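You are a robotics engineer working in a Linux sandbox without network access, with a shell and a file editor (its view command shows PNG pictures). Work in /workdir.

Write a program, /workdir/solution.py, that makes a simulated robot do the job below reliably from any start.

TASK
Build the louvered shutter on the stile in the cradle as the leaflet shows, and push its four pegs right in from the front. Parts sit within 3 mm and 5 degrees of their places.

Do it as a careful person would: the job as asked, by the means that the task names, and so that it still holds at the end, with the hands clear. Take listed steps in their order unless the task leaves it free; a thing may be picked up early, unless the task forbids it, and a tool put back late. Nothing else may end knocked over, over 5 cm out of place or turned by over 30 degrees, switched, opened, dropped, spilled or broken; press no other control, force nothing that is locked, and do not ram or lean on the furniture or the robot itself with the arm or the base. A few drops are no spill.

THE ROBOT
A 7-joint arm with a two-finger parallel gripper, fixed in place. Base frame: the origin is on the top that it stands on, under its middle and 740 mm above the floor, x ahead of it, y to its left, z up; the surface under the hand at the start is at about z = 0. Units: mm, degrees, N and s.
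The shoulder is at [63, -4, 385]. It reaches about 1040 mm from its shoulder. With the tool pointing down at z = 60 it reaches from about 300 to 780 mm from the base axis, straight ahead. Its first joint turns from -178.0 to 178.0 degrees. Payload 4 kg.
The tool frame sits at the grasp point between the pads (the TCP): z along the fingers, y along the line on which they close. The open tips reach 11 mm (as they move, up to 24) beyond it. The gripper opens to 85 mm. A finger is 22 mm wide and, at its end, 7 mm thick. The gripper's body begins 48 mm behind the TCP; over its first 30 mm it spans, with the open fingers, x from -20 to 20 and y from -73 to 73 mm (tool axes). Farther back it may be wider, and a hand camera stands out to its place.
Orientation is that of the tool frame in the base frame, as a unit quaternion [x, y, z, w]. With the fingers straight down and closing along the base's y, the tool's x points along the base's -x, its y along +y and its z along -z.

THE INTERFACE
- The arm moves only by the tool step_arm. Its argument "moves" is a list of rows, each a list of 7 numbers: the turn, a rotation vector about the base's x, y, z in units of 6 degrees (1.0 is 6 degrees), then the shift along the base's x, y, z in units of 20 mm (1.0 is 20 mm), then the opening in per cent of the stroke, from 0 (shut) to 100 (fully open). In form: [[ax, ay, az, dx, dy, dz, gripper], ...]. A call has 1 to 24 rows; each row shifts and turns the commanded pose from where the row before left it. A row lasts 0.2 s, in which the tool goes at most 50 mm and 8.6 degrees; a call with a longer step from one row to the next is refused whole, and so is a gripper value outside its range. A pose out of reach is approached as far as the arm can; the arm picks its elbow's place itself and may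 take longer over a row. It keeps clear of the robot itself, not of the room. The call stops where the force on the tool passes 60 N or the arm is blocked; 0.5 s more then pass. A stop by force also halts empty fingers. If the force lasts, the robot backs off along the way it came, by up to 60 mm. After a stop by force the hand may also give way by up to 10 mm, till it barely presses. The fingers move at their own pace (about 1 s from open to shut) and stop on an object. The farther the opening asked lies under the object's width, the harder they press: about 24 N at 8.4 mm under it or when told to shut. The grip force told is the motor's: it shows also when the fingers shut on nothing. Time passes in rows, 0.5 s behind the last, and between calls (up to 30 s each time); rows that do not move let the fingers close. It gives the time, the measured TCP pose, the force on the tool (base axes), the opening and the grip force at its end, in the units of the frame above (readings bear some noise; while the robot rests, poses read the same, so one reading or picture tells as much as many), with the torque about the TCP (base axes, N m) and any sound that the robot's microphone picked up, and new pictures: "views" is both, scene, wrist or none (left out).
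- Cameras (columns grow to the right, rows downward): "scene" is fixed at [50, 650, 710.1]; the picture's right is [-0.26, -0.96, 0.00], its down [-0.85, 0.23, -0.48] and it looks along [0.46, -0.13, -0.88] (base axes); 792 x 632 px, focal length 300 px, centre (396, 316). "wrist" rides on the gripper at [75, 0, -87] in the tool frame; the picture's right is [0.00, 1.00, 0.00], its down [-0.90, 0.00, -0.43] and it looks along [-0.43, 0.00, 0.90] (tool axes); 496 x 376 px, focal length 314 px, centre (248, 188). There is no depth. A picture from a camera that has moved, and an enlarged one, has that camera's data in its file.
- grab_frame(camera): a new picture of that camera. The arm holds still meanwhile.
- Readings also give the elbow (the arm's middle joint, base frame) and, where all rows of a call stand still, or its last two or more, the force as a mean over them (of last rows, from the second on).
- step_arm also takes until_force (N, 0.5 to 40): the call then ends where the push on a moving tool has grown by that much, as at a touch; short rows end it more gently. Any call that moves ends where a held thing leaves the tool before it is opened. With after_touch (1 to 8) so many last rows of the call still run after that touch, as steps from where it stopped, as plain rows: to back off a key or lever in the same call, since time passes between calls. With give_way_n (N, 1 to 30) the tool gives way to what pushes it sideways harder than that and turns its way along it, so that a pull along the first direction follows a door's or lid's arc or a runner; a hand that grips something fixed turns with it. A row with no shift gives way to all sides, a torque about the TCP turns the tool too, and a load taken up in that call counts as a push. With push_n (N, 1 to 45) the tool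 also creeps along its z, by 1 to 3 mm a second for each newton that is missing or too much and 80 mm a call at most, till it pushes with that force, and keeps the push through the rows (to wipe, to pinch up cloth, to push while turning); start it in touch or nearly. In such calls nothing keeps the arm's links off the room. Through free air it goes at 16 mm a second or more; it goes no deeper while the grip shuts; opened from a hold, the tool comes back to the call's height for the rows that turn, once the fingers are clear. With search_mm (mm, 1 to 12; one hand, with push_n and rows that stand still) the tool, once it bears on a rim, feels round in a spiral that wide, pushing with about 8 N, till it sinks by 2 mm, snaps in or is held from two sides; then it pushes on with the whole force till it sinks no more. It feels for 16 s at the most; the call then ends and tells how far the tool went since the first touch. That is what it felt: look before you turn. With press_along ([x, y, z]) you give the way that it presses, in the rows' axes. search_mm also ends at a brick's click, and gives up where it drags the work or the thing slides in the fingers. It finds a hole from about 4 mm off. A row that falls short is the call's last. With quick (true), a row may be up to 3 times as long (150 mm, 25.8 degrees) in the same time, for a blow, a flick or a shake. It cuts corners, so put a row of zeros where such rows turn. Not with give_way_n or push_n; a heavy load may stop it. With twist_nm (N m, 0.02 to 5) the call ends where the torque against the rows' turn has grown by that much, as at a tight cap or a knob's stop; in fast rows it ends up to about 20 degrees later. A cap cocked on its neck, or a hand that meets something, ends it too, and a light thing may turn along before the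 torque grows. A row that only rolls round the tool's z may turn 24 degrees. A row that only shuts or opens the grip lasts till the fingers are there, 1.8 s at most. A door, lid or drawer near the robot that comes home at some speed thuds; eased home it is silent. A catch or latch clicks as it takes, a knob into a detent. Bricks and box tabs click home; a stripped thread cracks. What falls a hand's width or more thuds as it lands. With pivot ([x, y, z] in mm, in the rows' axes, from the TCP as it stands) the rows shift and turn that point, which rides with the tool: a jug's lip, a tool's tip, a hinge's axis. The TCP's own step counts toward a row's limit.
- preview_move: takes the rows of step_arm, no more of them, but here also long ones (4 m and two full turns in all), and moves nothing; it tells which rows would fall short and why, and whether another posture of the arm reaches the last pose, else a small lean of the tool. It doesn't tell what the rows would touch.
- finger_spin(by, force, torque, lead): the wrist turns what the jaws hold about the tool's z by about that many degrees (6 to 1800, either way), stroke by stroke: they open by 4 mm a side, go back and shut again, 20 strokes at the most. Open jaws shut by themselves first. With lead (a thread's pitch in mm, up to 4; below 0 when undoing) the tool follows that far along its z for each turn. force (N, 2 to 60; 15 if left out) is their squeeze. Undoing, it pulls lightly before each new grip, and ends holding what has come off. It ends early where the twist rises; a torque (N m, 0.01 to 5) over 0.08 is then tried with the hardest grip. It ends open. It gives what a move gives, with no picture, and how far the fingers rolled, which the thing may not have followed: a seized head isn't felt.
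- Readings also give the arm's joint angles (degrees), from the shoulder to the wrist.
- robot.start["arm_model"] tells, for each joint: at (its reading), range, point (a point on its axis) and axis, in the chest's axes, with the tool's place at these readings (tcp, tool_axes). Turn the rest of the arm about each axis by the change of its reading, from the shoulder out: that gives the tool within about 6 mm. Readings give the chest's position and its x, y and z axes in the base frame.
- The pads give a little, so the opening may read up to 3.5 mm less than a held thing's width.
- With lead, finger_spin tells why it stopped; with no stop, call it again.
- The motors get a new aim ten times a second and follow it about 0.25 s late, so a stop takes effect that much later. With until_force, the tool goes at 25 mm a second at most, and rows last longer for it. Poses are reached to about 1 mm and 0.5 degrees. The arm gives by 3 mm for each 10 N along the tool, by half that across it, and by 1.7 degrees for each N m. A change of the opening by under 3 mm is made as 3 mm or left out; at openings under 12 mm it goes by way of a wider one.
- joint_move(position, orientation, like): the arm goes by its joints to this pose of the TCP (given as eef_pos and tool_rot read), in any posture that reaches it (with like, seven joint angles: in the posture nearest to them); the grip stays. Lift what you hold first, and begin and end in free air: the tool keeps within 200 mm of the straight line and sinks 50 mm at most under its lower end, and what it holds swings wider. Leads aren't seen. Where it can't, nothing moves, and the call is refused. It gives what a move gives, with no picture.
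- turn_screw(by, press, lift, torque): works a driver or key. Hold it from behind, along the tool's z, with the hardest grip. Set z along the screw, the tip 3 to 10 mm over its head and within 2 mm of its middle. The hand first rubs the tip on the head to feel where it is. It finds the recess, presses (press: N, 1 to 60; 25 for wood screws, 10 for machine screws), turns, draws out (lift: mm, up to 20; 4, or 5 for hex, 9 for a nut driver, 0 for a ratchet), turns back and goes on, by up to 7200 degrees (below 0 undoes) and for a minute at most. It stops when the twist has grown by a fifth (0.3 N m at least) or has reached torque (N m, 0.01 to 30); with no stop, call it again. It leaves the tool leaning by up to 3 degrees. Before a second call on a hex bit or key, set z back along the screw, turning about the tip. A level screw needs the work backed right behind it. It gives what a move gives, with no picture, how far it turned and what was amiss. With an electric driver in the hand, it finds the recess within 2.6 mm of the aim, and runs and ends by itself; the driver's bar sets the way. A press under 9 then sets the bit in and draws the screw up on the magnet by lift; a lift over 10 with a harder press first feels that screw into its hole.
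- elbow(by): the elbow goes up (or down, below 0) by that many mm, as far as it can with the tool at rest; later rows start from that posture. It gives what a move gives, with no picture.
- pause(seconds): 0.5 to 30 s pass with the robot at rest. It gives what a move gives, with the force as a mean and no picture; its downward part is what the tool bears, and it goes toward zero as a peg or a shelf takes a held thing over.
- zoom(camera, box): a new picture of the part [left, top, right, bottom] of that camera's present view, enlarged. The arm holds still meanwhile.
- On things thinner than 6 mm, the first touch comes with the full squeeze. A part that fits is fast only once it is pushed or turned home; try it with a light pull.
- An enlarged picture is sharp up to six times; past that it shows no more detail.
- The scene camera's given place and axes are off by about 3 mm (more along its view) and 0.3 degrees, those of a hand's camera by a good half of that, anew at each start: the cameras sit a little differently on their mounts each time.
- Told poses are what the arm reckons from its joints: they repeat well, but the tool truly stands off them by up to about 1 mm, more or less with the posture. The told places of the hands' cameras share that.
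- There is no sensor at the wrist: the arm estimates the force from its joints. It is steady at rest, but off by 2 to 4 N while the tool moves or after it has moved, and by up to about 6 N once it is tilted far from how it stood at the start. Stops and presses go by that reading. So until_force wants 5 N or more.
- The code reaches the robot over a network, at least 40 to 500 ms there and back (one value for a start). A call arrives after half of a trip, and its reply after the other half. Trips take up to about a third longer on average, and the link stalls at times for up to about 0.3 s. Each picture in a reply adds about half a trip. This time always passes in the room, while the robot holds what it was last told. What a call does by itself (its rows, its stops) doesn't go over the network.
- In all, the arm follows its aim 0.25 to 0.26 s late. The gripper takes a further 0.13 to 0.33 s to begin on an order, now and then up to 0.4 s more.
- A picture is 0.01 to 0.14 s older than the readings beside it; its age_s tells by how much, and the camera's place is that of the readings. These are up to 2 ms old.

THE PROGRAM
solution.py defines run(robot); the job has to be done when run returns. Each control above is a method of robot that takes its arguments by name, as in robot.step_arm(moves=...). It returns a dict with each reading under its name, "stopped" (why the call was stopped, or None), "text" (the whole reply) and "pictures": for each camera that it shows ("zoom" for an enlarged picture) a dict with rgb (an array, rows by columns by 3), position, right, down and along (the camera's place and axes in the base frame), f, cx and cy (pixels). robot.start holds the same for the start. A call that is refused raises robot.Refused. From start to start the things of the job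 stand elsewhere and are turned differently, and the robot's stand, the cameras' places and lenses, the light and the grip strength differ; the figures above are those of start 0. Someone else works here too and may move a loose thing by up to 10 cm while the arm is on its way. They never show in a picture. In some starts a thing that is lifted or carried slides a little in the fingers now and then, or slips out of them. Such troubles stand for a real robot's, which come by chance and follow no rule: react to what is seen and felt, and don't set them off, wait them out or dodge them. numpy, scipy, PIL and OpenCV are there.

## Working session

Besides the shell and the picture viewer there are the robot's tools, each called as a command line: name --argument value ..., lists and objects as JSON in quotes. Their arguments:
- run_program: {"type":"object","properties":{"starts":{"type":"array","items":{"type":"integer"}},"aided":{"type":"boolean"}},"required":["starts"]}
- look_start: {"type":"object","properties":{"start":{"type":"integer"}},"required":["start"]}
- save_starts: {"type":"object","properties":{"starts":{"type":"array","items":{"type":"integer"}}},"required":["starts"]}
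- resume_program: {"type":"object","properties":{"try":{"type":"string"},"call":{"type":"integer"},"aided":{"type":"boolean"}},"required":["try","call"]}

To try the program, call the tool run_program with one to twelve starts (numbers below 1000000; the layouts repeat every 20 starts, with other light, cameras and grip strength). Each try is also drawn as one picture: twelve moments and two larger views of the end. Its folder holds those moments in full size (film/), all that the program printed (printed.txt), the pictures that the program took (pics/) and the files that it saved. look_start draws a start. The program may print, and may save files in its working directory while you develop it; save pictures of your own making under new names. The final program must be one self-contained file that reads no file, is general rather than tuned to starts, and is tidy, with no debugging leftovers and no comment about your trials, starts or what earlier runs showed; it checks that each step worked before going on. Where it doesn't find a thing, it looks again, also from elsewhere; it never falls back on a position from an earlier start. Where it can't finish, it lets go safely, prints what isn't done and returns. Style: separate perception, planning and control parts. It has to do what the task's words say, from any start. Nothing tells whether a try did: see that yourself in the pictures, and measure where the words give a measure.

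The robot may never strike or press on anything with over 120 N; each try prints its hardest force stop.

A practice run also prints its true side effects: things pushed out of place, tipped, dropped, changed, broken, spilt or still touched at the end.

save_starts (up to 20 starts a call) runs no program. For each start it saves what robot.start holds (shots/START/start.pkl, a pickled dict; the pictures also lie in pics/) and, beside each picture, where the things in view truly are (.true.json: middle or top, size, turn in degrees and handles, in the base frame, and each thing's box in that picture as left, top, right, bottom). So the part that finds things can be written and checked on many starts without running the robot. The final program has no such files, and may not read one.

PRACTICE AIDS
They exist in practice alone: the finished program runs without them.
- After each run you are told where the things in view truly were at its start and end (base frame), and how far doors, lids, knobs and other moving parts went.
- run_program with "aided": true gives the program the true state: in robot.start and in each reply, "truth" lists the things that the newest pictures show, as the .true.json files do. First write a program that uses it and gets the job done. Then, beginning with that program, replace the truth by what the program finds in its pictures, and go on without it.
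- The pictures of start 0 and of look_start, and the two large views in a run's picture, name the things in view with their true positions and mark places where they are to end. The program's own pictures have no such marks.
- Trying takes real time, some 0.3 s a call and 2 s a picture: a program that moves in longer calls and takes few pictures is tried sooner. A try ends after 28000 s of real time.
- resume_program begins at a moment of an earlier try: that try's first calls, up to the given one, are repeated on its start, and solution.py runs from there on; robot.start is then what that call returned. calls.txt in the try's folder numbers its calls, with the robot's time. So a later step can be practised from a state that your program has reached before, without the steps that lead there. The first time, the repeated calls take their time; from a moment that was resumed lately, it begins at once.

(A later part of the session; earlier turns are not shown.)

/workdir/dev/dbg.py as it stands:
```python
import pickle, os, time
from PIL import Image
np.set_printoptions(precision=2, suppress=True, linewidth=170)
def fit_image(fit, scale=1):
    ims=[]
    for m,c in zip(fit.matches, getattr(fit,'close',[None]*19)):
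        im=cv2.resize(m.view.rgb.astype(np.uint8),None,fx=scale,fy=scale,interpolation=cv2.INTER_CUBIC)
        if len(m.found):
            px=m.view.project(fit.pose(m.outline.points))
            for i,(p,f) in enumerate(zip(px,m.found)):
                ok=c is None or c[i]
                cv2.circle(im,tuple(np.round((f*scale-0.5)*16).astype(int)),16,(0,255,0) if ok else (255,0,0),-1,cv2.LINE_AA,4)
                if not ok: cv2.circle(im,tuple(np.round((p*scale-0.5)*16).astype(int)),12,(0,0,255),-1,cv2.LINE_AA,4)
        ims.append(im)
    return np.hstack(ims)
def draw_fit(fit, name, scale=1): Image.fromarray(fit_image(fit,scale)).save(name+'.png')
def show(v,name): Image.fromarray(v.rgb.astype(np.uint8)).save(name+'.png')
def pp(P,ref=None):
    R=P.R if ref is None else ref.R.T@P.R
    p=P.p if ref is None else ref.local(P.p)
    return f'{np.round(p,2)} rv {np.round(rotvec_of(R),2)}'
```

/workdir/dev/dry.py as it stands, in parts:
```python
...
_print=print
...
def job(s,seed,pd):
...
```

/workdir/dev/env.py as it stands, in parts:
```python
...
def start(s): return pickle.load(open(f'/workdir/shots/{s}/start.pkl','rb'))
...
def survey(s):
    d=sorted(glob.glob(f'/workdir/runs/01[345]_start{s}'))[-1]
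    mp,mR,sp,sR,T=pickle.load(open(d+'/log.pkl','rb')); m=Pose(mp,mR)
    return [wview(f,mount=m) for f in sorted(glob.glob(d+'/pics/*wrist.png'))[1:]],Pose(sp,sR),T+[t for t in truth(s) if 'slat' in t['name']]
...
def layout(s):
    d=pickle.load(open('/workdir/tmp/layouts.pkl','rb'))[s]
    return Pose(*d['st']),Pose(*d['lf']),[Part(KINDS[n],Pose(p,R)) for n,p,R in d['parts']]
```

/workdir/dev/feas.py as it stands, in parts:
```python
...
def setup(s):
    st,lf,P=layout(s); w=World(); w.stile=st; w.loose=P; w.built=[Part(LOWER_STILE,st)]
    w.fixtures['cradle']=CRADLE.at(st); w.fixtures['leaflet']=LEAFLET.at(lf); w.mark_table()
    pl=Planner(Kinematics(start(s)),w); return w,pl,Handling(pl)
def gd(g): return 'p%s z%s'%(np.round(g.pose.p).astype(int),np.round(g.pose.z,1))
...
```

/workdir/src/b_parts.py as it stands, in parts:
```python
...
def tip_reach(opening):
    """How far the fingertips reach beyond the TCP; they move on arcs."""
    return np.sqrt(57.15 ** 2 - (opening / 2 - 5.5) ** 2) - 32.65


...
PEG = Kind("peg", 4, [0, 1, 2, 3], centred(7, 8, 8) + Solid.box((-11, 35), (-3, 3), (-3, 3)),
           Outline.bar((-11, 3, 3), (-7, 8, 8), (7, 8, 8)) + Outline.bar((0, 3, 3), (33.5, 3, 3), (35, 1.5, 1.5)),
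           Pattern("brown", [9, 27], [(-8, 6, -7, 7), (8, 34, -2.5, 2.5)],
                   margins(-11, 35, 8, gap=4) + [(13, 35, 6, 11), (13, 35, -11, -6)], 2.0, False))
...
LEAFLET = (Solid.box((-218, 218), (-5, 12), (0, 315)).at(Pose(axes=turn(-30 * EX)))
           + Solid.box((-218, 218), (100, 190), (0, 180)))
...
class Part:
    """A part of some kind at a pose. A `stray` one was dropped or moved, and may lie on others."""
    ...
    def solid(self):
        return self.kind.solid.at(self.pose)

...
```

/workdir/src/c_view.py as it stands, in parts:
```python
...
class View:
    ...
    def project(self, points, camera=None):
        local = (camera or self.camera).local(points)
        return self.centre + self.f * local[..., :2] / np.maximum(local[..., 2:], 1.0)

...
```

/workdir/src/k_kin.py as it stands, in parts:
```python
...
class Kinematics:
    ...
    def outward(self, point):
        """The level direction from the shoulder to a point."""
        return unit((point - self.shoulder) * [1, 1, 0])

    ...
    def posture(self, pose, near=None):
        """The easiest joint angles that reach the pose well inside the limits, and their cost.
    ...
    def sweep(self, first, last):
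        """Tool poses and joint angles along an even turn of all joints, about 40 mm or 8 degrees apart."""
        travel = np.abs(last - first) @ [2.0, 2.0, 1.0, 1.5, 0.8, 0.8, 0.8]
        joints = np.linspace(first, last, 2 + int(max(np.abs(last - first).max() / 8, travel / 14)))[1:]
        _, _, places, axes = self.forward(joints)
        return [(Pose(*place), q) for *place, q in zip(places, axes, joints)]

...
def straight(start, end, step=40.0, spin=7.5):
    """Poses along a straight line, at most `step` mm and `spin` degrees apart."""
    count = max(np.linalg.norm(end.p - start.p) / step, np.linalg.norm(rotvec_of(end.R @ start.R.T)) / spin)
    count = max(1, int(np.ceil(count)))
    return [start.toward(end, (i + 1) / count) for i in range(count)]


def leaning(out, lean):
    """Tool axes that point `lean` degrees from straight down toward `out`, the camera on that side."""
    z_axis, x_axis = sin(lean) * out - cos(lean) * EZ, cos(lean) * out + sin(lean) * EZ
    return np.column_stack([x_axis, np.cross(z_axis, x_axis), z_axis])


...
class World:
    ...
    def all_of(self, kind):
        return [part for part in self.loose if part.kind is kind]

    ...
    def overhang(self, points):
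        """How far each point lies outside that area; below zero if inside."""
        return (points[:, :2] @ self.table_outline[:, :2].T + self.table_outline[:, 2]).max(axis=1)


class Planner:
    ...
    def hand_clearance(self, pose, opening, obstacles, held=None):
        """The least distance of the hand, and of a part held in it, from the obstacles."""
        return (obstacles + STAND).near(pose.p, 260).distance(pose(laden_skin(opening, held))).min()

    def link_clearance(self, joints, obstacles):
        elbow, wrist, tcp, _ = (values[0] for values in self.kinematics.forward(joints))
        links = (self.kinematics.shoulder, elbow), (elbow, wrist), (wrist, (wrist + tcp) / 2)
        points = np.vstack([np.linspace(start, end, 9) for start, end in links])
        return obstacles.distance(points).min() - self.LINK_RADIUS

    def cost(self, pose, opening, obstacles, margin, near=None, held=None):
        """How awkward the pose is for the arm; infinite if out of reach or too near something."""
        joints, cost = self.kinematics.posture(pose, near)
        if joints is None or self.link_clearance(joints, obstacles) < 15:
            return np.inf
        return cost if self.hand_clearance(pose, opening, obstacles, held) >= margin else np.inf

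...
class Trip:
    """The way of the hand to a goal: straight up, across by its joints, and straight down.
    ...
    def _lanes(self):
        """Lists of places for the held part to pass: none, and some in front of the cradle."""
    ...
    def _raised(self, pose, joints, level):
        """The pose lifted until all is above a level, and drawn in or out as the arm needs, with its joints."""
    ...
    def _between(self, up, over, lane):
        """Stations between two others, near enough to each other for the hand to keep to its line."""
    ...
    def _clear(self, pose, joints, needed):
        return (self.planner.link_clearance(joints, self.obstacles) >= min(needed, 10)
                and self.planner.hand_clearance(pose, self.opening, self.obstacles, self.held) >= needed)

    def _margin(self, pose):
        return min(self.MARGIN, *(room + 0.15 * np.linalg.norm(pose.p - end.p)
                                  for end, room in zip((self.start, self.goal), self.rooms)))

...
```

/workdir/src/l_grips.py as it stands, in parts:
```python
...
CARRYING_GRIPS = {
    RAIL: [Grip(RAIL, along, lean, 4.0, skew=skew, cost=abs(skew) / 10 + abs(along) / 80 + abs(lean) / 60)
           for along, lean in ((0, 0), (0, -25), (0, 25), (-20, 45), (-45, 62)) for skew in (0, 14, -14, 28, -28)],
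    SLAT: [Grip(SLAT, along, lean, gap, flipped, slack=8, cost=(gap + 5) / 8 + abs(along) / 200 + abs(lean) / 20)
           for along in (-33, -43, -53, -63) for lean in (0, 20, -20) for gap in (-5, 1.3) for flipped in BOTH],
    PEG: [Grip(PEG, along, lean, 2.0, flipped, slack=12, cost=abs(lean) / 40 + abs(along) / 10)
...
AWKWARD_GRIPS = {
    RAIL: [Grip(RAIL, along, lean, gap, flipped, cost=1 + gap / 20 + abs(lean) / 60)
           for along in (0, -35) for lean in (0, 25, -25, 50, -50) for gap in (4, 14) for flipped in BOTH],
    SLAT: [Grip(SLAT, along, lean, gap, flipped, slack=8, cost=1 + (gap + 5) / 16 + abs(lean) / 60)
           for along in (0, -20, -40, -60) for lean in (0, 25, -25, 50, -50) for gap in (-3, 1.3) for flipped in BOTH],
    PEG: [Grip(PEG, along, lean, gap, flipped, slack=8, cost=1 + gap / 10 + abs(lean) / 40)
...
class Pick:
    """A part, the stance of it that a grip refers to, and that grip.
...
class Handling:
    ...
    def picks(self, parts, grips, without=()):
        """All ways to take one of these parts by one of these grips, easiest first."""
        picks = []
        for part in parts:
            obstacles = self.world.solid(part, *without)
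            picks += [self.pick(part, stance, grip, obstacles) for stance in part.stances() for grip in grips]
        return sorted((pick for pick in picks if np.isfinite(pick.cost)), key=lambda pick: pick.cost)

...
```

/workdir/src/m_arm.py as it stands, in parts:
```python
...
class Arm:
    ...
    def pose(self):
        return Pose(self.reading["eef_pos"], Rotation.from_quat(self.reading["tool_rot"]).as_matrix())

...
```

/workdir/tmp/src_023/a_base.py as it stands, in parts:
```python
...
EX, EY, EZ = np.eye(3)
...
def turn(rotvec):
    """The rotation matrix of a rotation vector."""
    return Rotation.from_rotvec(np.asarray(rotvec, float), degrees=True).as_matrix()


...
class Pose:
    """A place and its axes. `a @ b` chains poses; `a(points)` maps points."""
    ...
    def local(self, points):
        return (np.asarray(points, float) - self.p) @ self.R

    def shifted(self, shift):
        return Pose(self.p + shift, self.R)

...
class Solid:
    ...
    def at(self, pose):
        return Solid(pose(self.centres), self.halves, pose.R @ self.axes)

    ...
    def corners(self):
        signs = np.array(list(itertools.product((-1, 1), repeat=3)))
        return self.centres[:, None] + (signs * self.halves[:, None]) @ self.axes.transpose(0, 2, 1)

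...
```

```bash
cd /workdir/runs/025_start0; cut -c1-180 log.txt | sed 's/stopped in row\(.*\): the force on the tool changed.*F/\1 F/'
```

```text
[345 740] ===== peg 1
[350 751] fit lying peg [ 0.18 -0.47 -0.  ] rv [ 0.    0.   -0.36] sup 0.93 end 0.89 n 80
[351 754] feel 0.2 err [ 0.4 -0.6  0.6] F [1.  0.3 3.9] T [0.03, -0.09, 0.09]
[352 756] opening 0 -> 16.0 grip 23.4
[360 770] fit held peg [-1.14 -0.43  1.64] rv [-0.2   0.08 -0.38] sup 0.95 end 1.00 n 37
[360 770] fit built lower stile [0.17 0.32 0.2 ] rv [-0.  0. -0.] sup 1.00 end 1.00 n 16
[363 776] feel -0.7 err [-0.   0.4  0.9] F [ 1.3 -0.5  2.5] T [0.21, 0.09, -0.11]
[364 778] feel 1.5 err [1.5 0.2 0.9] F [0.  0.1 6.1] T [-0.08, -0.43, 0.11]
[365 780] opening 21.0 -> 21.2 grip 0.3
[370 790] feel 5.6 err [ 5.7 -0.2 -0.4] F [ 9.6 -0.3  3.3] T [0.05, -0.25, -0.14]
[371 791] poke 0.6
[371 791] ===== peg 2
[374 799] travel [157. 710.  78.] err [-0.2  1.2  0.9] q [ 69  73  -2  49 -34  57 -84]
[375 799] fit lying peg [ 0.78 -1.42  0.  ] rv [0.  0.  0.4] sup 0.91 end 0.87 n 78
[376 803] feel -0.5 err [-0.6  0.7  0.4] F [0.9 2.7 0.5] T [-0.35, -0.01, 0.19]
[377 804] opening 0 -> 16.0 grip 23.4
[384 815] fit held peg [-0.12  0.23  0.59] rv [ 0.23 -0.28  0.14] sup 0.95 end 1.00 n 36
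[384 815] fit built lower stile [ 0.18 -0.5   0.24] rv [-0.   -0.   -0.01] sup 1.00 end 1.00 n 16
[387 820] feel 0.1 err [-0.2 -0.2 -0.7] F [0.9 0.  2. ] T [0.04, 0.08, -0.02]
[388 822] feel 0.1 err [-0.1 -0.3 -0.8] F [-0.6  1.1  3.1] T [-0.15, -0.29, 0.14]
[389 824] opening 21.0 -> 21.2 grip 0.0
[394 833] feel 5.3 err [4.9 0.4 0.1] F [6.4 0.5 2.3] T [-0.12, -0.35, 0.05]
[395 834] poke 0.3
[395 834] ===== peg 3
[399 840] fit lying peg [ 0.56 -0.06  0.  ] rv [0.   0.   0.06] sup 0.97 end 0.96 n 85
[400 844] feel -0.2 err [-0.4 -0.4  0.1] F [ 0.1 -0.1  1.4] T [0.11, 0.02, 0.06]
[401 846] opening 0 -> 16.0 grip 23.3
[407 857] fit held peg [-1.   -0.14  0.43] rv [ 0.13  0.01 -0.05] sup 0.95 end 1.00 n 42
[407 857] fit built upper stile [0.37 0.03 0.76] rv [-0.  0. -0.] sup 1.00 end 1.00 n 20
[410 862] feel 0.5 err [ 0.2  0.5 -0.7] F [ 0.  -1.4  0. ] T [0.15, -0.04, 0.0]
[411 865] feel 0.0 err [ 0.2  0.4 -0.4] F [ 0.7 -1.2  1.8] T [0.18, -0.03, -0.07]
[412 866] opening 21.0 -> 21.2 grip 0.0
[417 877] feel 0.2 err [-0.3 -0.3 -0.5] F [-2.5 -2.3 -0.2] T [0.15, -0.23, 0.37]
[418 883] opening 0 -> 47.6 grip 23.8
[419 885] opening 85.0 -> 85.2 grip 0.0
[420 887] pinch -0.4
[420 887] ===== peg 4
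[424 898] fit lying peg [2.77 0.11 0.  ] rv [ 0.    0.   -0.25] sup 0.96 end 0.93 n 86
[425 902] feel -0.0 err [-0.   0.6 -0.3] F [ 1.2 -0.8  2.7] T [0.15, 0.13, 0.07]
[426 904] opening 0 -> 16.0 grip 23.9
[432 917] fit held peg [ 0.92 -0.99  2.21] rv [ 0.07 -2.71 -0.24] sup 0.89 end 0.84 n 40
[434 922] feel 1.5 err [-0.2  0.6  2.1] F [ 0.1 -2.9  3.9] T [0.25, 0.13, 0.06]
[435 924] opening 24.0 -> 24.0 grip 0.0
[439 931] fit lying peg [-0.36 -0.12  0.  ] rv [0.   0.   0.38] sup 0.97 end 0.98 n 85
[440 935] feel -0.1 err [ 0.2 -0.3 -0.3] F [ 0.1 -1.2  0.5] T [0.09, -0.15, 0.01]
[441 936] opening 0 -> 16.0 grip 24.1
[444 941] fit held peg [ 0.42 -0.68  0.81] rv [-0.12  0.02 -0.49] sup 0.93 end 1.00 n 43
[444 941] fit built upper stile [ 0.02 -1.08  0.79] rv [-0.   -0.   -0.02] sup 1.00 end 1.00 n 20
[447 946] feel 0.0 err [-0.  -0.1 -0.6] F [-0.5 -1.7  0.4] T [0.31, -0.14, -0.09]
[448 949] feel 0.5 err [ 0.5 -0.1 -0.4] F [-1.  -1.1  2.1] T [0.24, -0.29, 0.0]
[449 950] opening 21.0 -> 21.2 grip 0.1
[453 962] feel 0.4 err [-0.3  0.3 -0.3] F [ 0.2 -1.7  1.4] T [0.32, -0.02, 0.02]
[454 968] opening 0 -> 47.2 grip 23.9
[455 970] opening 85.0 -> 85.2 grip 0.2
[456 971] pinch -0.8
[456 971] PRINT calls 456 time 971.0
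```

View /workdir/runs/025_start0/film.png

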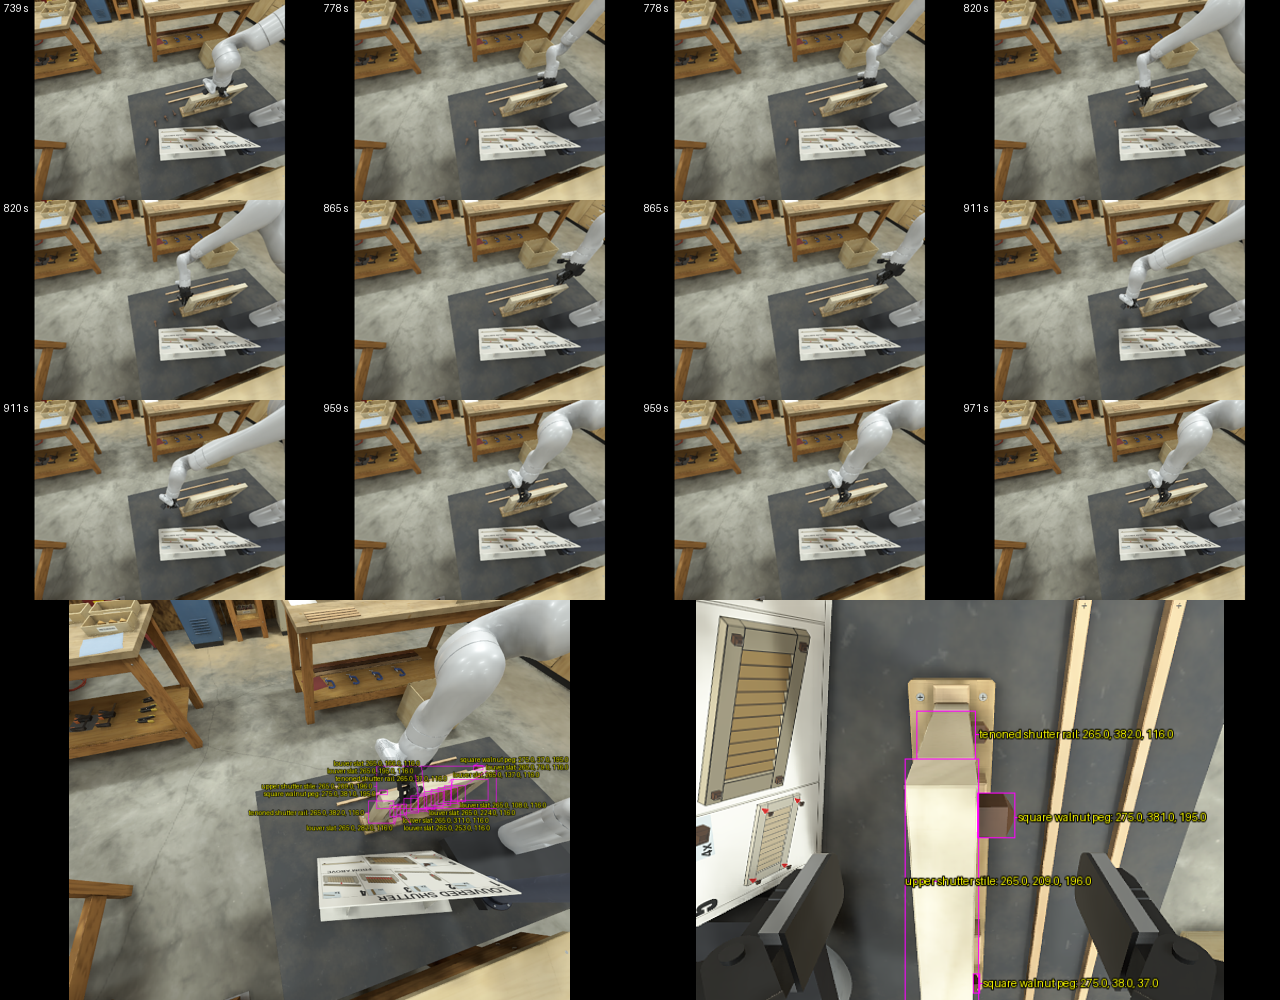

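```bash
cd /workdir && cat >> dev/dry.py <<'E'
E
cat > dev/why.py <<'E'
def why(t):
    _print('start',t.start.p.round(),t.start.z.round(2),t.first.round(),'goal',t.goal.p.round(),t.goal.z.round(2),t.last.round(),'rooms',np.round(t.rooms,1))
    for lane in t._lanes():
      for level in t.LEVELS:
        up,over=t._raised(t.start,t.first,level),t._raised(t.goal,t.last,level)
        if up[1] is None or over[1] is None: _print(len(lane),level,'raise',up[1] is None,over[1] is None); continue
        stations=[up,*t._between(up,over,lane),over]
        if any(j is None for _,j in stations): _print(len(lane),level,'station unreachable',[p.p.round() for p,j in stations if j is None]); continue
        across=[s for (_,a),(_,b) in zip(stations,stations[1:]) for s in t.kinematics.sweep(a,b)][:-1]
        f=lambda p,j:(round(t.planner.link_clearance(j,t.obstacles)),round(t.planner.hand_clearance(p,t.opening,t.obstacles,t.held),1))
        bad=[(i,len(across),p.p.round(),f(p,j),round(t._margin(p),1)) for i,(p,j) in enumerate(across) if not t._clear(p,j,t._margin(p))]
        legs=[(n,p.p.round(),f(p,j)) for n,leg,(_,j),room in zip('rd',(straight(t.start,up[0]),straight(t.goal,over[0])),(up,over),t.rooms) for p in leg if not t._clear(p,j,min(6,room))]
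        _print(len(lane),level,'across',len(bad),bad[:1],bad[-1:],'legs',legs[:1])
E
cat > tmp/a.py <<'E'
exec(open('/workdir/dev/dry.py').read()); exec(open('/workdir/dev/why.py').read())
_st=Trip.stations
def stations(t):
    try: return _st(t)
    except Setback:
        if t.held is not None: why(t); sys.exit()
        raise
Trip.stations=stations
job(12,0,0)
E
OMP_NUM_THREADS=1 python3 tmp/a.py | cut -c1-260 | head -24; cat > tmp/b.py <<'E'
exec(open('/workdir/dev/dry.py').read())
w,pl,h=setup(16); lf=layout(16)[1]
for p in w.all_of(PEG): _print(p.pose.p,p.pose.x,lf.local(p.pose.p),lf.R.T@p.pose.x,w.stile.local(p.pose.p),np.hypot(*p.pose.p[:2]))
E
python3 tmp/b.py; ls shots/16/pics
```

```text
start [ 484. -121.   94.] [-0.34  0.84 -0.42] [-36.  83.   0.  49. -30. 107. 156.] goal [345. 469. 218.] [-0.35 -0.24 -0.91] [ 54.  61.   0.  45.  -8.  97. -18.] rooms [36.4  8. ]
0 0 across 14 [(18, 34, array([441., 168., 181.]), (194, np.float64(19.9)), 22.0)] [(33, 34, array([359., 450., 214.]), (131, np.float64(7.8)), np.float64(11.6))] legs []
0 64 across 14 [(18, 34, array([441., 168., 181.]), (194, np.float64(19.9)), 22.0)] [(33, 34, array([359., 450., 214.]), (131, np.float64(7.8)), np.float64(11.6))] legs []
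0 85 across 1 [(18, 34, array([441., 168., 197.]), (200, np.float64(19.7)), 22.0)] [(18, 34, array([441., 168., 197.]), (200, np.float64(19.7)), 22.0)] legs []
0 115 across 2 [(18, 35, array([441., 168., 227.]), (214, np.float64(19.5)), 22.0)] [(32, 35, array([383., 416., 258.]), (190, np.float64(19.4)), np.float64(19.5))] legs []
0 150 across 3 [(17, 35, array([441., 168., 262.]), (233, np.float64(19.3)), 22.0)] [(32, 35, array([382., 420., 294.]), (218, np.float64(20.7)), 22.0)] legs []
0 195 across 13 [(20, 33, array([429., 201., 311.]), (256, np.float64(21.8)), 22.0)] [(32, 33, array([339., 418., 345.]), (247, np.float64(3.0)), 22.0)] legs [('d', array([330., 443., 316.]), (244, np.float64(1.2)))]
0 245 across 0 [] [] legs [('d', array([329., 442., 290.]), (296, np.float64(-0.7)))]
0 300 across 0 [] [] legs [('d', array([326., 437., 285.]), (299, np.float64(-0.6)))]
0 360 raise False True
0 430 raise False True
1 0 across 10 [(21, 34, array([435., 239., 199.]), (194, np.float64(21.7)), 22.0)] [(33, 34, array([358., 452., 215.]), (130, np.float64(8.7)), np.float64(11.3))] legs []
1 64 across 10 [(21, 34, array([435., 239., 199.]), (194, np.float64(21.7)), 22.0)] [(33, 34, array([358., 452., 215.]), (130, np.float64(8.7)), np.float64(11.3))] legs []
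1 85 across 3 [(21, 34, array([435., 239., 216.]), (202, np.float64(21.5)), 22.0)] [(31, 34, array([381., 416., 231.]), (167, np.float64(17.4)), np.float64(17.7))] legs []
1 115 across 3 [(20, 33, array([435., 239., 246.]), (218, np.float64(21.4)), 22.0)] [(30, 33, array([381., 417., 261.]), (192, np.float64(17.8)), np.float64(19.5))] legs []
1 150 across 3 [(20, 34, array([436., 240., 280.]), (241, np.float64(21.2)), 22.0)] [(31, 34, array([379., 421., 297.]), (219, np.float64(19.3)), 22.0)] legs []
1 195 across 10 [(22, 32, array([418., 258., 329.]), (267, np.float64(20.8)), 22.0)] [(31, 32, array([338., 418., 346.]), (248, np.float64(4.1)), 22.0)] legs [('d', array([330., 443., 316.]), (244, np.float64(1.2)))]
1 245 across 0 [] [] legs [('d', array([329., 442., 290.]), (296, np.float64(-0.7)))]
1 300 station unreachable [array([493.,  11., 366.]), array([399., 187., 435.])]
1 360 raise False True
1 430 raise False True
1 0 station unreachable [array([477., 456., 217.])]
1 64 station unreachable [array([477., 456., 217.])]
1 85 station unreachable [array([477., 456., 236.])]
[203.9  733.07   8.  ] [-0.93  0.37  0.  ] [262.64  43.85   8.  ] [0.33 0.94 0.  ] [474.33 109.87 -27.88] 760.897390283431
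[322.25 650.53   8.  ] [-0.81 -0.58  0.  ] [185.5  -78.09   8.  ] [-0.62  0.78  0.  ] [391.74  -8.44 -27.88] 725.9718861084888
[296.88 480.58   8.  ] [-0.1   0.99  0.  ] [ 14.58 -60.38   8.  ] [0.99 0.15 0.  ] [221.8   17.   -27.88] 564.8868519552688
[365.73 490.32   8.  ] [-0.93  0.37  0.  ] [  27.41 -128.72    8.  ] [0.33 0.95 0.  ] [231.51 -51.85 -27.88] 611.6967869600807
000_scene.json
000_scene.png
000_scene.true.json
000_wrist.json
000_wrist.png
000_wrist.true.json
```

```bash
cd /workdir && cat > tmp/b.py <<'E'
exec(open('/workdir/dev/dry.py').read())
w,pl,h=setup(16); lf=layout(16)[1]; K=pl.kinematics; p=w.all_of(PEG)[0]; w.loose=[p]; ob=w.solid(p); _print(pp(lf))
for g in CARRYING_GRIPS[PEG]+AWKWARD_GRIPS[PEG]:
    k=Pick(p,p.pose,g,0); q,c=K.posture(k.tool)
    if q is not None: _print(gd(g),k.tool.x.round(1),round(c,1),round(pl.link_clearance(q,ob)),round(pl.hand_clearance(k.tool,g.opening,ob),1),'hover',round(pl.cost(k.hover,g.opening,ob,5),1))
E
python3 tmp/b.py | head -70
```

```text
[235.91 468.72   0.  ] rv [ 0.    0.   87.43]
p[12  3 18] z[-0.  -0.3 -1. ] [-0.4 -0.9 -0.3] 0.9 -26 -35.8 hover inf
p[12  3 18] z[-0.  -0.3 -1. ] [0.4 0.9 0.3] 0.1 -26 -7.7 hover inf
p[12  5 18] z[-0.  -0.5 -0.9] [-0.3 -0.8 -0.5] 1.3 -46 -44.8 hover inf
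p[12  5 18] z[-0.  -0.5 -0.9] [0.3 0.8 0.5] 1.1 -46 -28.7 hover inf
p[12  8 18] z[-0.  -0.3 -1. ] [-0.4 -0.9 -0.3] 0.9 -28 -37.4 hover inf
p[12  8 18] z[-0.  -0.3 -1. ] [0.4 0.9 0.3] 0.1 -28 -8.5 hover inf
p[12 10 18] z[-0.  -0.5 -0.9] [-0.3 -0.8 -0.5] 1.4 -48 -44.9 hover inf
p[12 10 18] z[-0.  -0.5 -0.9] [0.3 0.8 0.5] 1.2 -48 -30.4 hover inf
p[12 -2 18] z[-0.  -0.3 -1. ] [-0.4 -0.9 -0.3] 1.0 -23 -34.1 hover inf
p[12 -2 18] z[-0.  -0.3 -1. ] [0.4 0.9 0.3] 0.1 -23 -8.1 hover inf
p[12  0 18] z[-0.  -0.5 -0.9] [-0.3 -0.8 -0.5] 1.3 -45 -43.8 hover inf
p[12  0 18] z[-0.  -0.5 -0.9] [0.3 0.8 0.5] 1.0 -45 -27.1 hover inf
```

View /workdir/shots/16/pics/000_scene.png

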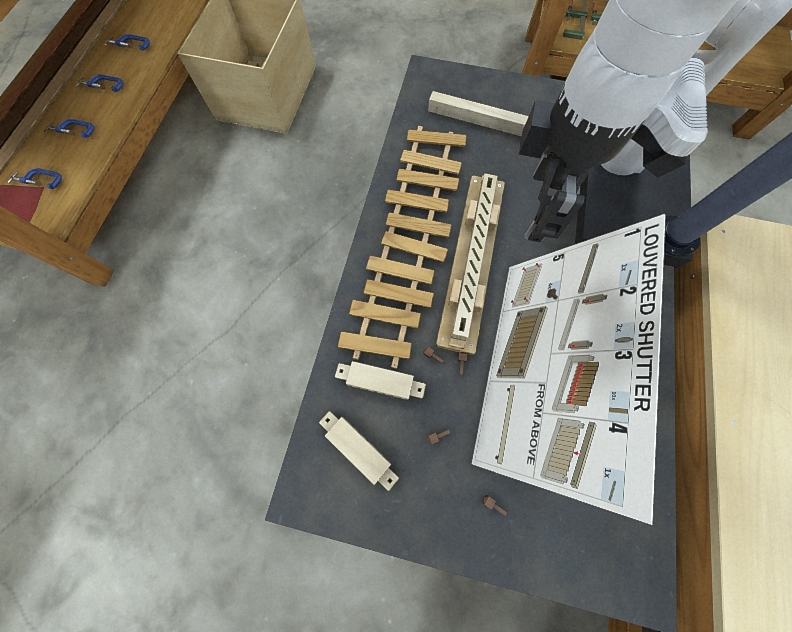

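```bash
cd /workdir && cat > tmp/b.py <<'E'
exec(open('/workdir/dev/dry.py').read())
w,pl,h=setup(16); lf=layout(16)[1]; K=pl.kinematics; p=w.all_of(PEG)[0]; w.loose=[p]; ob=w.solid(p); st=w.stile
for yaw in (0,30,45,60,90,-45):
  for lean in (10,20,35,50,62):
    spot=p.pose.p+8*EZ; axes=leaning(turn(yaw*EZ)@K.outward(spot),lean); tool=Pose(spot-axes@[-11,0,tip_reach(0)],axes); q,c=K.posture(tool)
    if q is not None: _print(yaw,lean,round(c,1),round(pl.link_clearance(q,ob)),round(pl.hand_clearance(tool,0,ob),1),[round(pl.cost(tool.shifted(s),0,ob,1.5),1) for s in (50*EZ,-50*st.y,-80*st.y,-80*st.y-60*st.x)])
for a in (32,50,80,120):
  for b in (0,30,60,100,150):
    end=-a*st.y-b*st.x; P=h.picks([Part(PEG,p.pose.shifted(end))],AWKWARD_GRIPS[PEG][::3],[p]); _print(a,b,P and round(P[0].cost,1),w.overhang(p.pose.p[None]+end).round(),end=' | ')
E
python3 tmp/b.py | head -70
```

```text
0 10 0.0 7 -7.2 [np.float64(0.0), np.float64(0.2), np.float64(0.5), np.float64(0.0)]
0 20 0.0 -6 -8.2 [np.float64(0.0), np.float64(0.0), np.float64(0.1), np.float64(0.1)]
0 35 1.5 -21 -14.4 [inf, inf, np.float64(1.7), np.float64(1.8)]
0 50 1.5 -40 -17.6 [inf, inf, inf, np.float64(1.6)]
0 62 1.5 -58 -19.4 [inf, inf, inf, inf]
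30 10 0.2 16 -1.0 [inf, np.float64(0.6), inf, np.float64(0.2)]
30 20 0.2 17 -8.3 [inf, np.float64(0.3), np.float64(0.3), np.float64(0.3)]
30 35 0.7 21 -8.3 [inf, np.float64(0.6), np.float64(0.6), np.float64(0.7)]
30 50 1.1 18 -8.5 [inf, np.float64(1.0), np.float64(1.0), np.float64(1.1)]
30 62 1.5 10 -8.5 [inf, np.float64(1.2), np.float64(1.1), np.float64(1.4)]
45 10 0.5 20 -6.4 [np.float64(0.4), np.float64(1.2), inf, np.float64(0.2)]
45 20 0.3 27 -8.3 [np.float64(0.3), np.float64(0.3), np.float64(0.4), np.float64(0.4)]
45 35 0.6 40 -8.4 [np.float64(0.6), np.float64(0.6), np.float64(0.6), np.float64(0.6)]
45 50 0.9 44 -8.5 [inf, np.float64(0.8), np.float64(0.8), np.float64(0.9)]
45 62 1.0 41 -8.5 [inf, np.float64(1.0), np.float64(0.9), np.float64(1.0)]
60 10 0.9 25 -7.1 [np.float64(0.9), inf, inf, np.float64(0.3)]
60 20 0.4 36 -6.9 [np.float64(0.4), np.float64(0.8), inf, np.float64(0.4)]
60 35 0.6 55 -5.6 [np.float64(0.5), np.float64(0.6), np.float64(0.8), np.float64(0.6)]
60 50 0.7 65 -6.4 [np.float64(0.7), np.float64(0.7), np.float64(1.0), np.float64(0.7)]
60 62 0.8 60 -7.0 [np.float64(0.8), np.float64(0.9), np.float64(1.6), np.float64(0.8)]
-45 10 0.5 2 -6.0 [np.float64(0.4), np.float64(0.8), inf, np.float64(0.2)]
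-45 20 0.3 -29 -11.4 [inf, inf, np.float64(0.3), np.float64(0.3)]
-45 35 0.6 -61 -33.8 [inf, inf, inf, inf]
-45 50 0.9 -83 -44.7 [inf, inf, inf, inf]
-45 62 1.0 -73 -44.3 [inf, inf, inf, inf]
32 0 [] [-18.] | 32 30 [] [-48.] | 32 60 [] [-78.] | 32 100 [] [-107.] | 32 150 [] [-128.] | 50 0 [] [-19.] | 50 30 [] [-49.] | 50 60 4.8 [-79.] | 50 100 3.8 [-119.] | 50 150 3.0 [-144.] | 80 0 [] [-20.] | 80 30 [] [-50.] | 80 60 2.1 [-80.] | 80 100 1.9 [-120.] | 80 150 1.9 [-170.] | 120 0 [] [-21.] | 120 30 [] [-51.] | 120 60 2.6 [-81.] | 120 100 1.9 [-121.] | 120 150 1.9 [-171.] | 
```

```bash
cd /workdir && cat > tmp/b.py <<'E'
exec(open('/workdir/dev/dry.py').read())
w,pl,h=setup(16); lf=layout(16)[1]; K=pl.kinematics; p=w.all_of(PEG)[0]; w.loose=[p]; ob=w.solid(p); st=w.stile
for yaw in (0,30,45,60,75,90):
  for lean in (5,10,20,30,45):
    row=[]
    for roll in (0,45,-45,90,-90,135,-135,180):
        spot=p.pose.p+8*EZ; axes=leaning(turn(yaw*EZ)@K.outward(spot),lean)@turn(roll*EZ); tool=Pose(spot-axes@[0,0,tip_reach(0)],axes); q,c=K.posture(tool)
        row.append('    -    ' if q is None else '%.1f/%3d/%3d'%(c,pl.link_clearance(q,ob),pl.hand_clearance(tool,0,ob)))
    _print(yaw,lean,*row)
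E
python3 tmp/b.py | head -70; ls runs | grep start16
```

```text
0 5 0.4/  9/ -7 0.5/  9/ -8 0.5/  9/ -6 0.6/  9/ -8 0.6/  9/ -8 0.7/  9/ -6 0.7/  9/-24 3.9/  9/ -7
0 10 0.0/  1/ -7 0.1/  1/ -7 0.1/  1/ -6 0.2/  1/ -8 0.2/  1/-15 0.4/  1/ -6 0.4/  1/-25 2.8/  1/ -7
0 20 0.0/ -8/ -7 0.1/ -8/ -8 0.1/ -8/ -9 0.2/ -8/-10 0.2/ -8/-30 0.4/ -8/ -9 0.4/ -8/-36 1.6/ -8/ -9
0 30 1.0/-18/-14 1.1/-18/-10 1.1/-18/-19 1.3/-18/-13 1.3/-18/-38 1.4/-18/-12 1.4/-18/-38 1.9/-18/-14
0 45 1.5/-37/-17 1.6/-37/-14 1.6/-37/-35 1.8/-37/-17 1.8/-37/-44 1.9/-37/-15 1.9/-37/-42 2.1/-37/-18
30 5 0.6/ 16/ -2 0.6/ 16/ -6 0.8/ 16/ -8 0.7/ 16/ -3 0.9/ 16/-13 0.8/ 16/ -8 2.0/ 16/ -8 1.0/ 16/ -2
30 10 0.2/ 14/ -6 0.1/ 14/ -5 0.3/ 14/ -8 0.2/ 14/ -6 0.4/ 14/-22 0.3/ 14/ -8 1.7/ 14/ -8 0.5/ 14/ -6
30 20 0.3/ 18/ -8 0.1/ 18/ -5 0.4/ 18/ -8 0.2/ 18/ -8 0.5/ 18/-20 0.4/ 18/ -8 1.9/ 18/ -7 0.5/ 18/ -8
30 30 0.5/ 20/ -8 0.4/ 20/ -6 0.6/ 20/ -8 0.3/ 20/ -8 1.1/ 20/-15 0.5/ 20/ -8 0.7/ 20/ -8 0.6/ 20/ -8
30 45 1.1/ 18/ -8 0.9/ 18/ -8 2.0/ 18/ -8 0.8/ 18/ -8 1.0/ 18/ -8 0.7/ 18/ -8 0.9/ 18/ -8 0.8/ 18/ -8
45 5 1.0/ 19/ -7 0.8/ 19/  0 1.1/ 19/ -8 1.0/ 19/ -8 1.2/ 19/-15 1.1/ 19/ -8 4.2/ 19/ -2 1.2/ 19/ -7
45 10 0.3/ 21/ -7 0.2/ 21/  2 0.4/ 21/ -7 0.3/ 21/ -4 0.6/ 21/-16 0.4/ 21/ -7 2.5/ 21/ -1 0.5/ 21/ -7
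45 20 0.3/ 30/ -8 0.2/ 30/ -3 0.4/ 30/ -8 0.2/ 30/ -5 0.6/ 30/ -8 0.3/ 30/ -8 0.7/ 30/ -3 0.5/ 30/ -8
45 30 0.5/ 38/ -8 0.4/ 38/ -6 0.6/ 38/ -8 0.3/ 38/ -5 1.4/ 38/ -8 0.4/ 38/ -8 0.7/ 38/ -6 0.5/ 38/ -8
45 45 0.8/ 43/ -8 0.7/ 43/ -8 1.6/ 43/ -7 0.6/ 43/ -8 0.9/ 43/ -8 0.5/ 43/ -7 0.8/ 43/ -8 0.7/ 43/ -8
60 5     -         -         -         -         -         -         -         -    
60 10 0.7/ 28/ -7 0.6/ 28/  3 0.8/ 28/ -3 0.6/ 28/ -2 1.0/ 28/ -7 0.7/ 28/ -3 1.0/ 28/  3 0.8/ 28/ -7
60 20 0.4/ 40/ -6 0.3/ 40/ -3 0.5/ 40/ -5 0.2/ 40/  1 1.5/ 40/ -8 0.3/ 40/ -4 0.6/ 40/ -3 0.4/ 40/ -6
60 30 0.5/ 53/ -5 0.4/ 53/ -3 0.6/ 53/ -7 0.2/ 53/  4 2.5/ 53/ -5 0.4/ 53/ -5 0.6/ 53/ -3 0.5/ 53/ -5
60 45 0.7/ 64/ -7 0.6/ 64/ -4 0.9/ 64/ -7 0.4/ 64/  1 0.8/ 64/  1 0.4/ 64/ -7 0.7/ 64/ -4 0.6/ 64/ -7
75 5     -         -         -         -         -         -         -         -    
75 10     -         -         -         -         -         -         -         -    
75 20 1.2/ 49/  0 1.1/ 49/  0 1.4/ 49/ -6 1.0/ 49/ 13 3.7/ 49/  5 1.1/ 49/  2 1.4/ 49/  0 1.2/ 49/  0
75 30 1.2/ 63/  1 1.1/ 63/  0 1.3/ 63/  0 1.0/ 63/ 12 3.2/ 63/ 12 1.0/ 63/  0 1.3/ 63/  0 1.2/ 63/  1
75 45     -         -         -         -         -         -         -         -    
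90 5     -         -         -         -         -         -         -         -    
90 10     -         -         -         -         -         -         -         -    
90 20     -         -         -         -         -         -         -         -    
90 30     -         -         -         -         -         -         -         -    
90 45     -         -         -         -         -         -         -         -    
006_start16
007_start16
015_start16
```

```bash
cd /workdir && cat > tmp/b.py <<'E'
exec(open('/workdir/dev/env.py').read())
st,lf,P=layout(16); V,_,_=survey(16); ims=[]
for v in V[:6]:
    im=v.rgb.astype(np.uint8).copy()
    for c in LEAFLET.at(lf).corners():
        px=v.project(c)
        for i,j in itertools.combinations(range(8),2):
            if bin(i^j).count('1')==1 and v.camera.local(c)[[i,j],2].min()>20: cv2.line(im,tuple(px[i].astype(int)),tuple(px[j].astype(int)),(255,0,0),1)
    ims.append(im)
Image.fromarray(np.vstack([np.hstack(ims[:3]),np.hstack(ims[3:6])])).save('tmp/m.png')
E
python3 tmp/b.py
```

```text
(no output)
```

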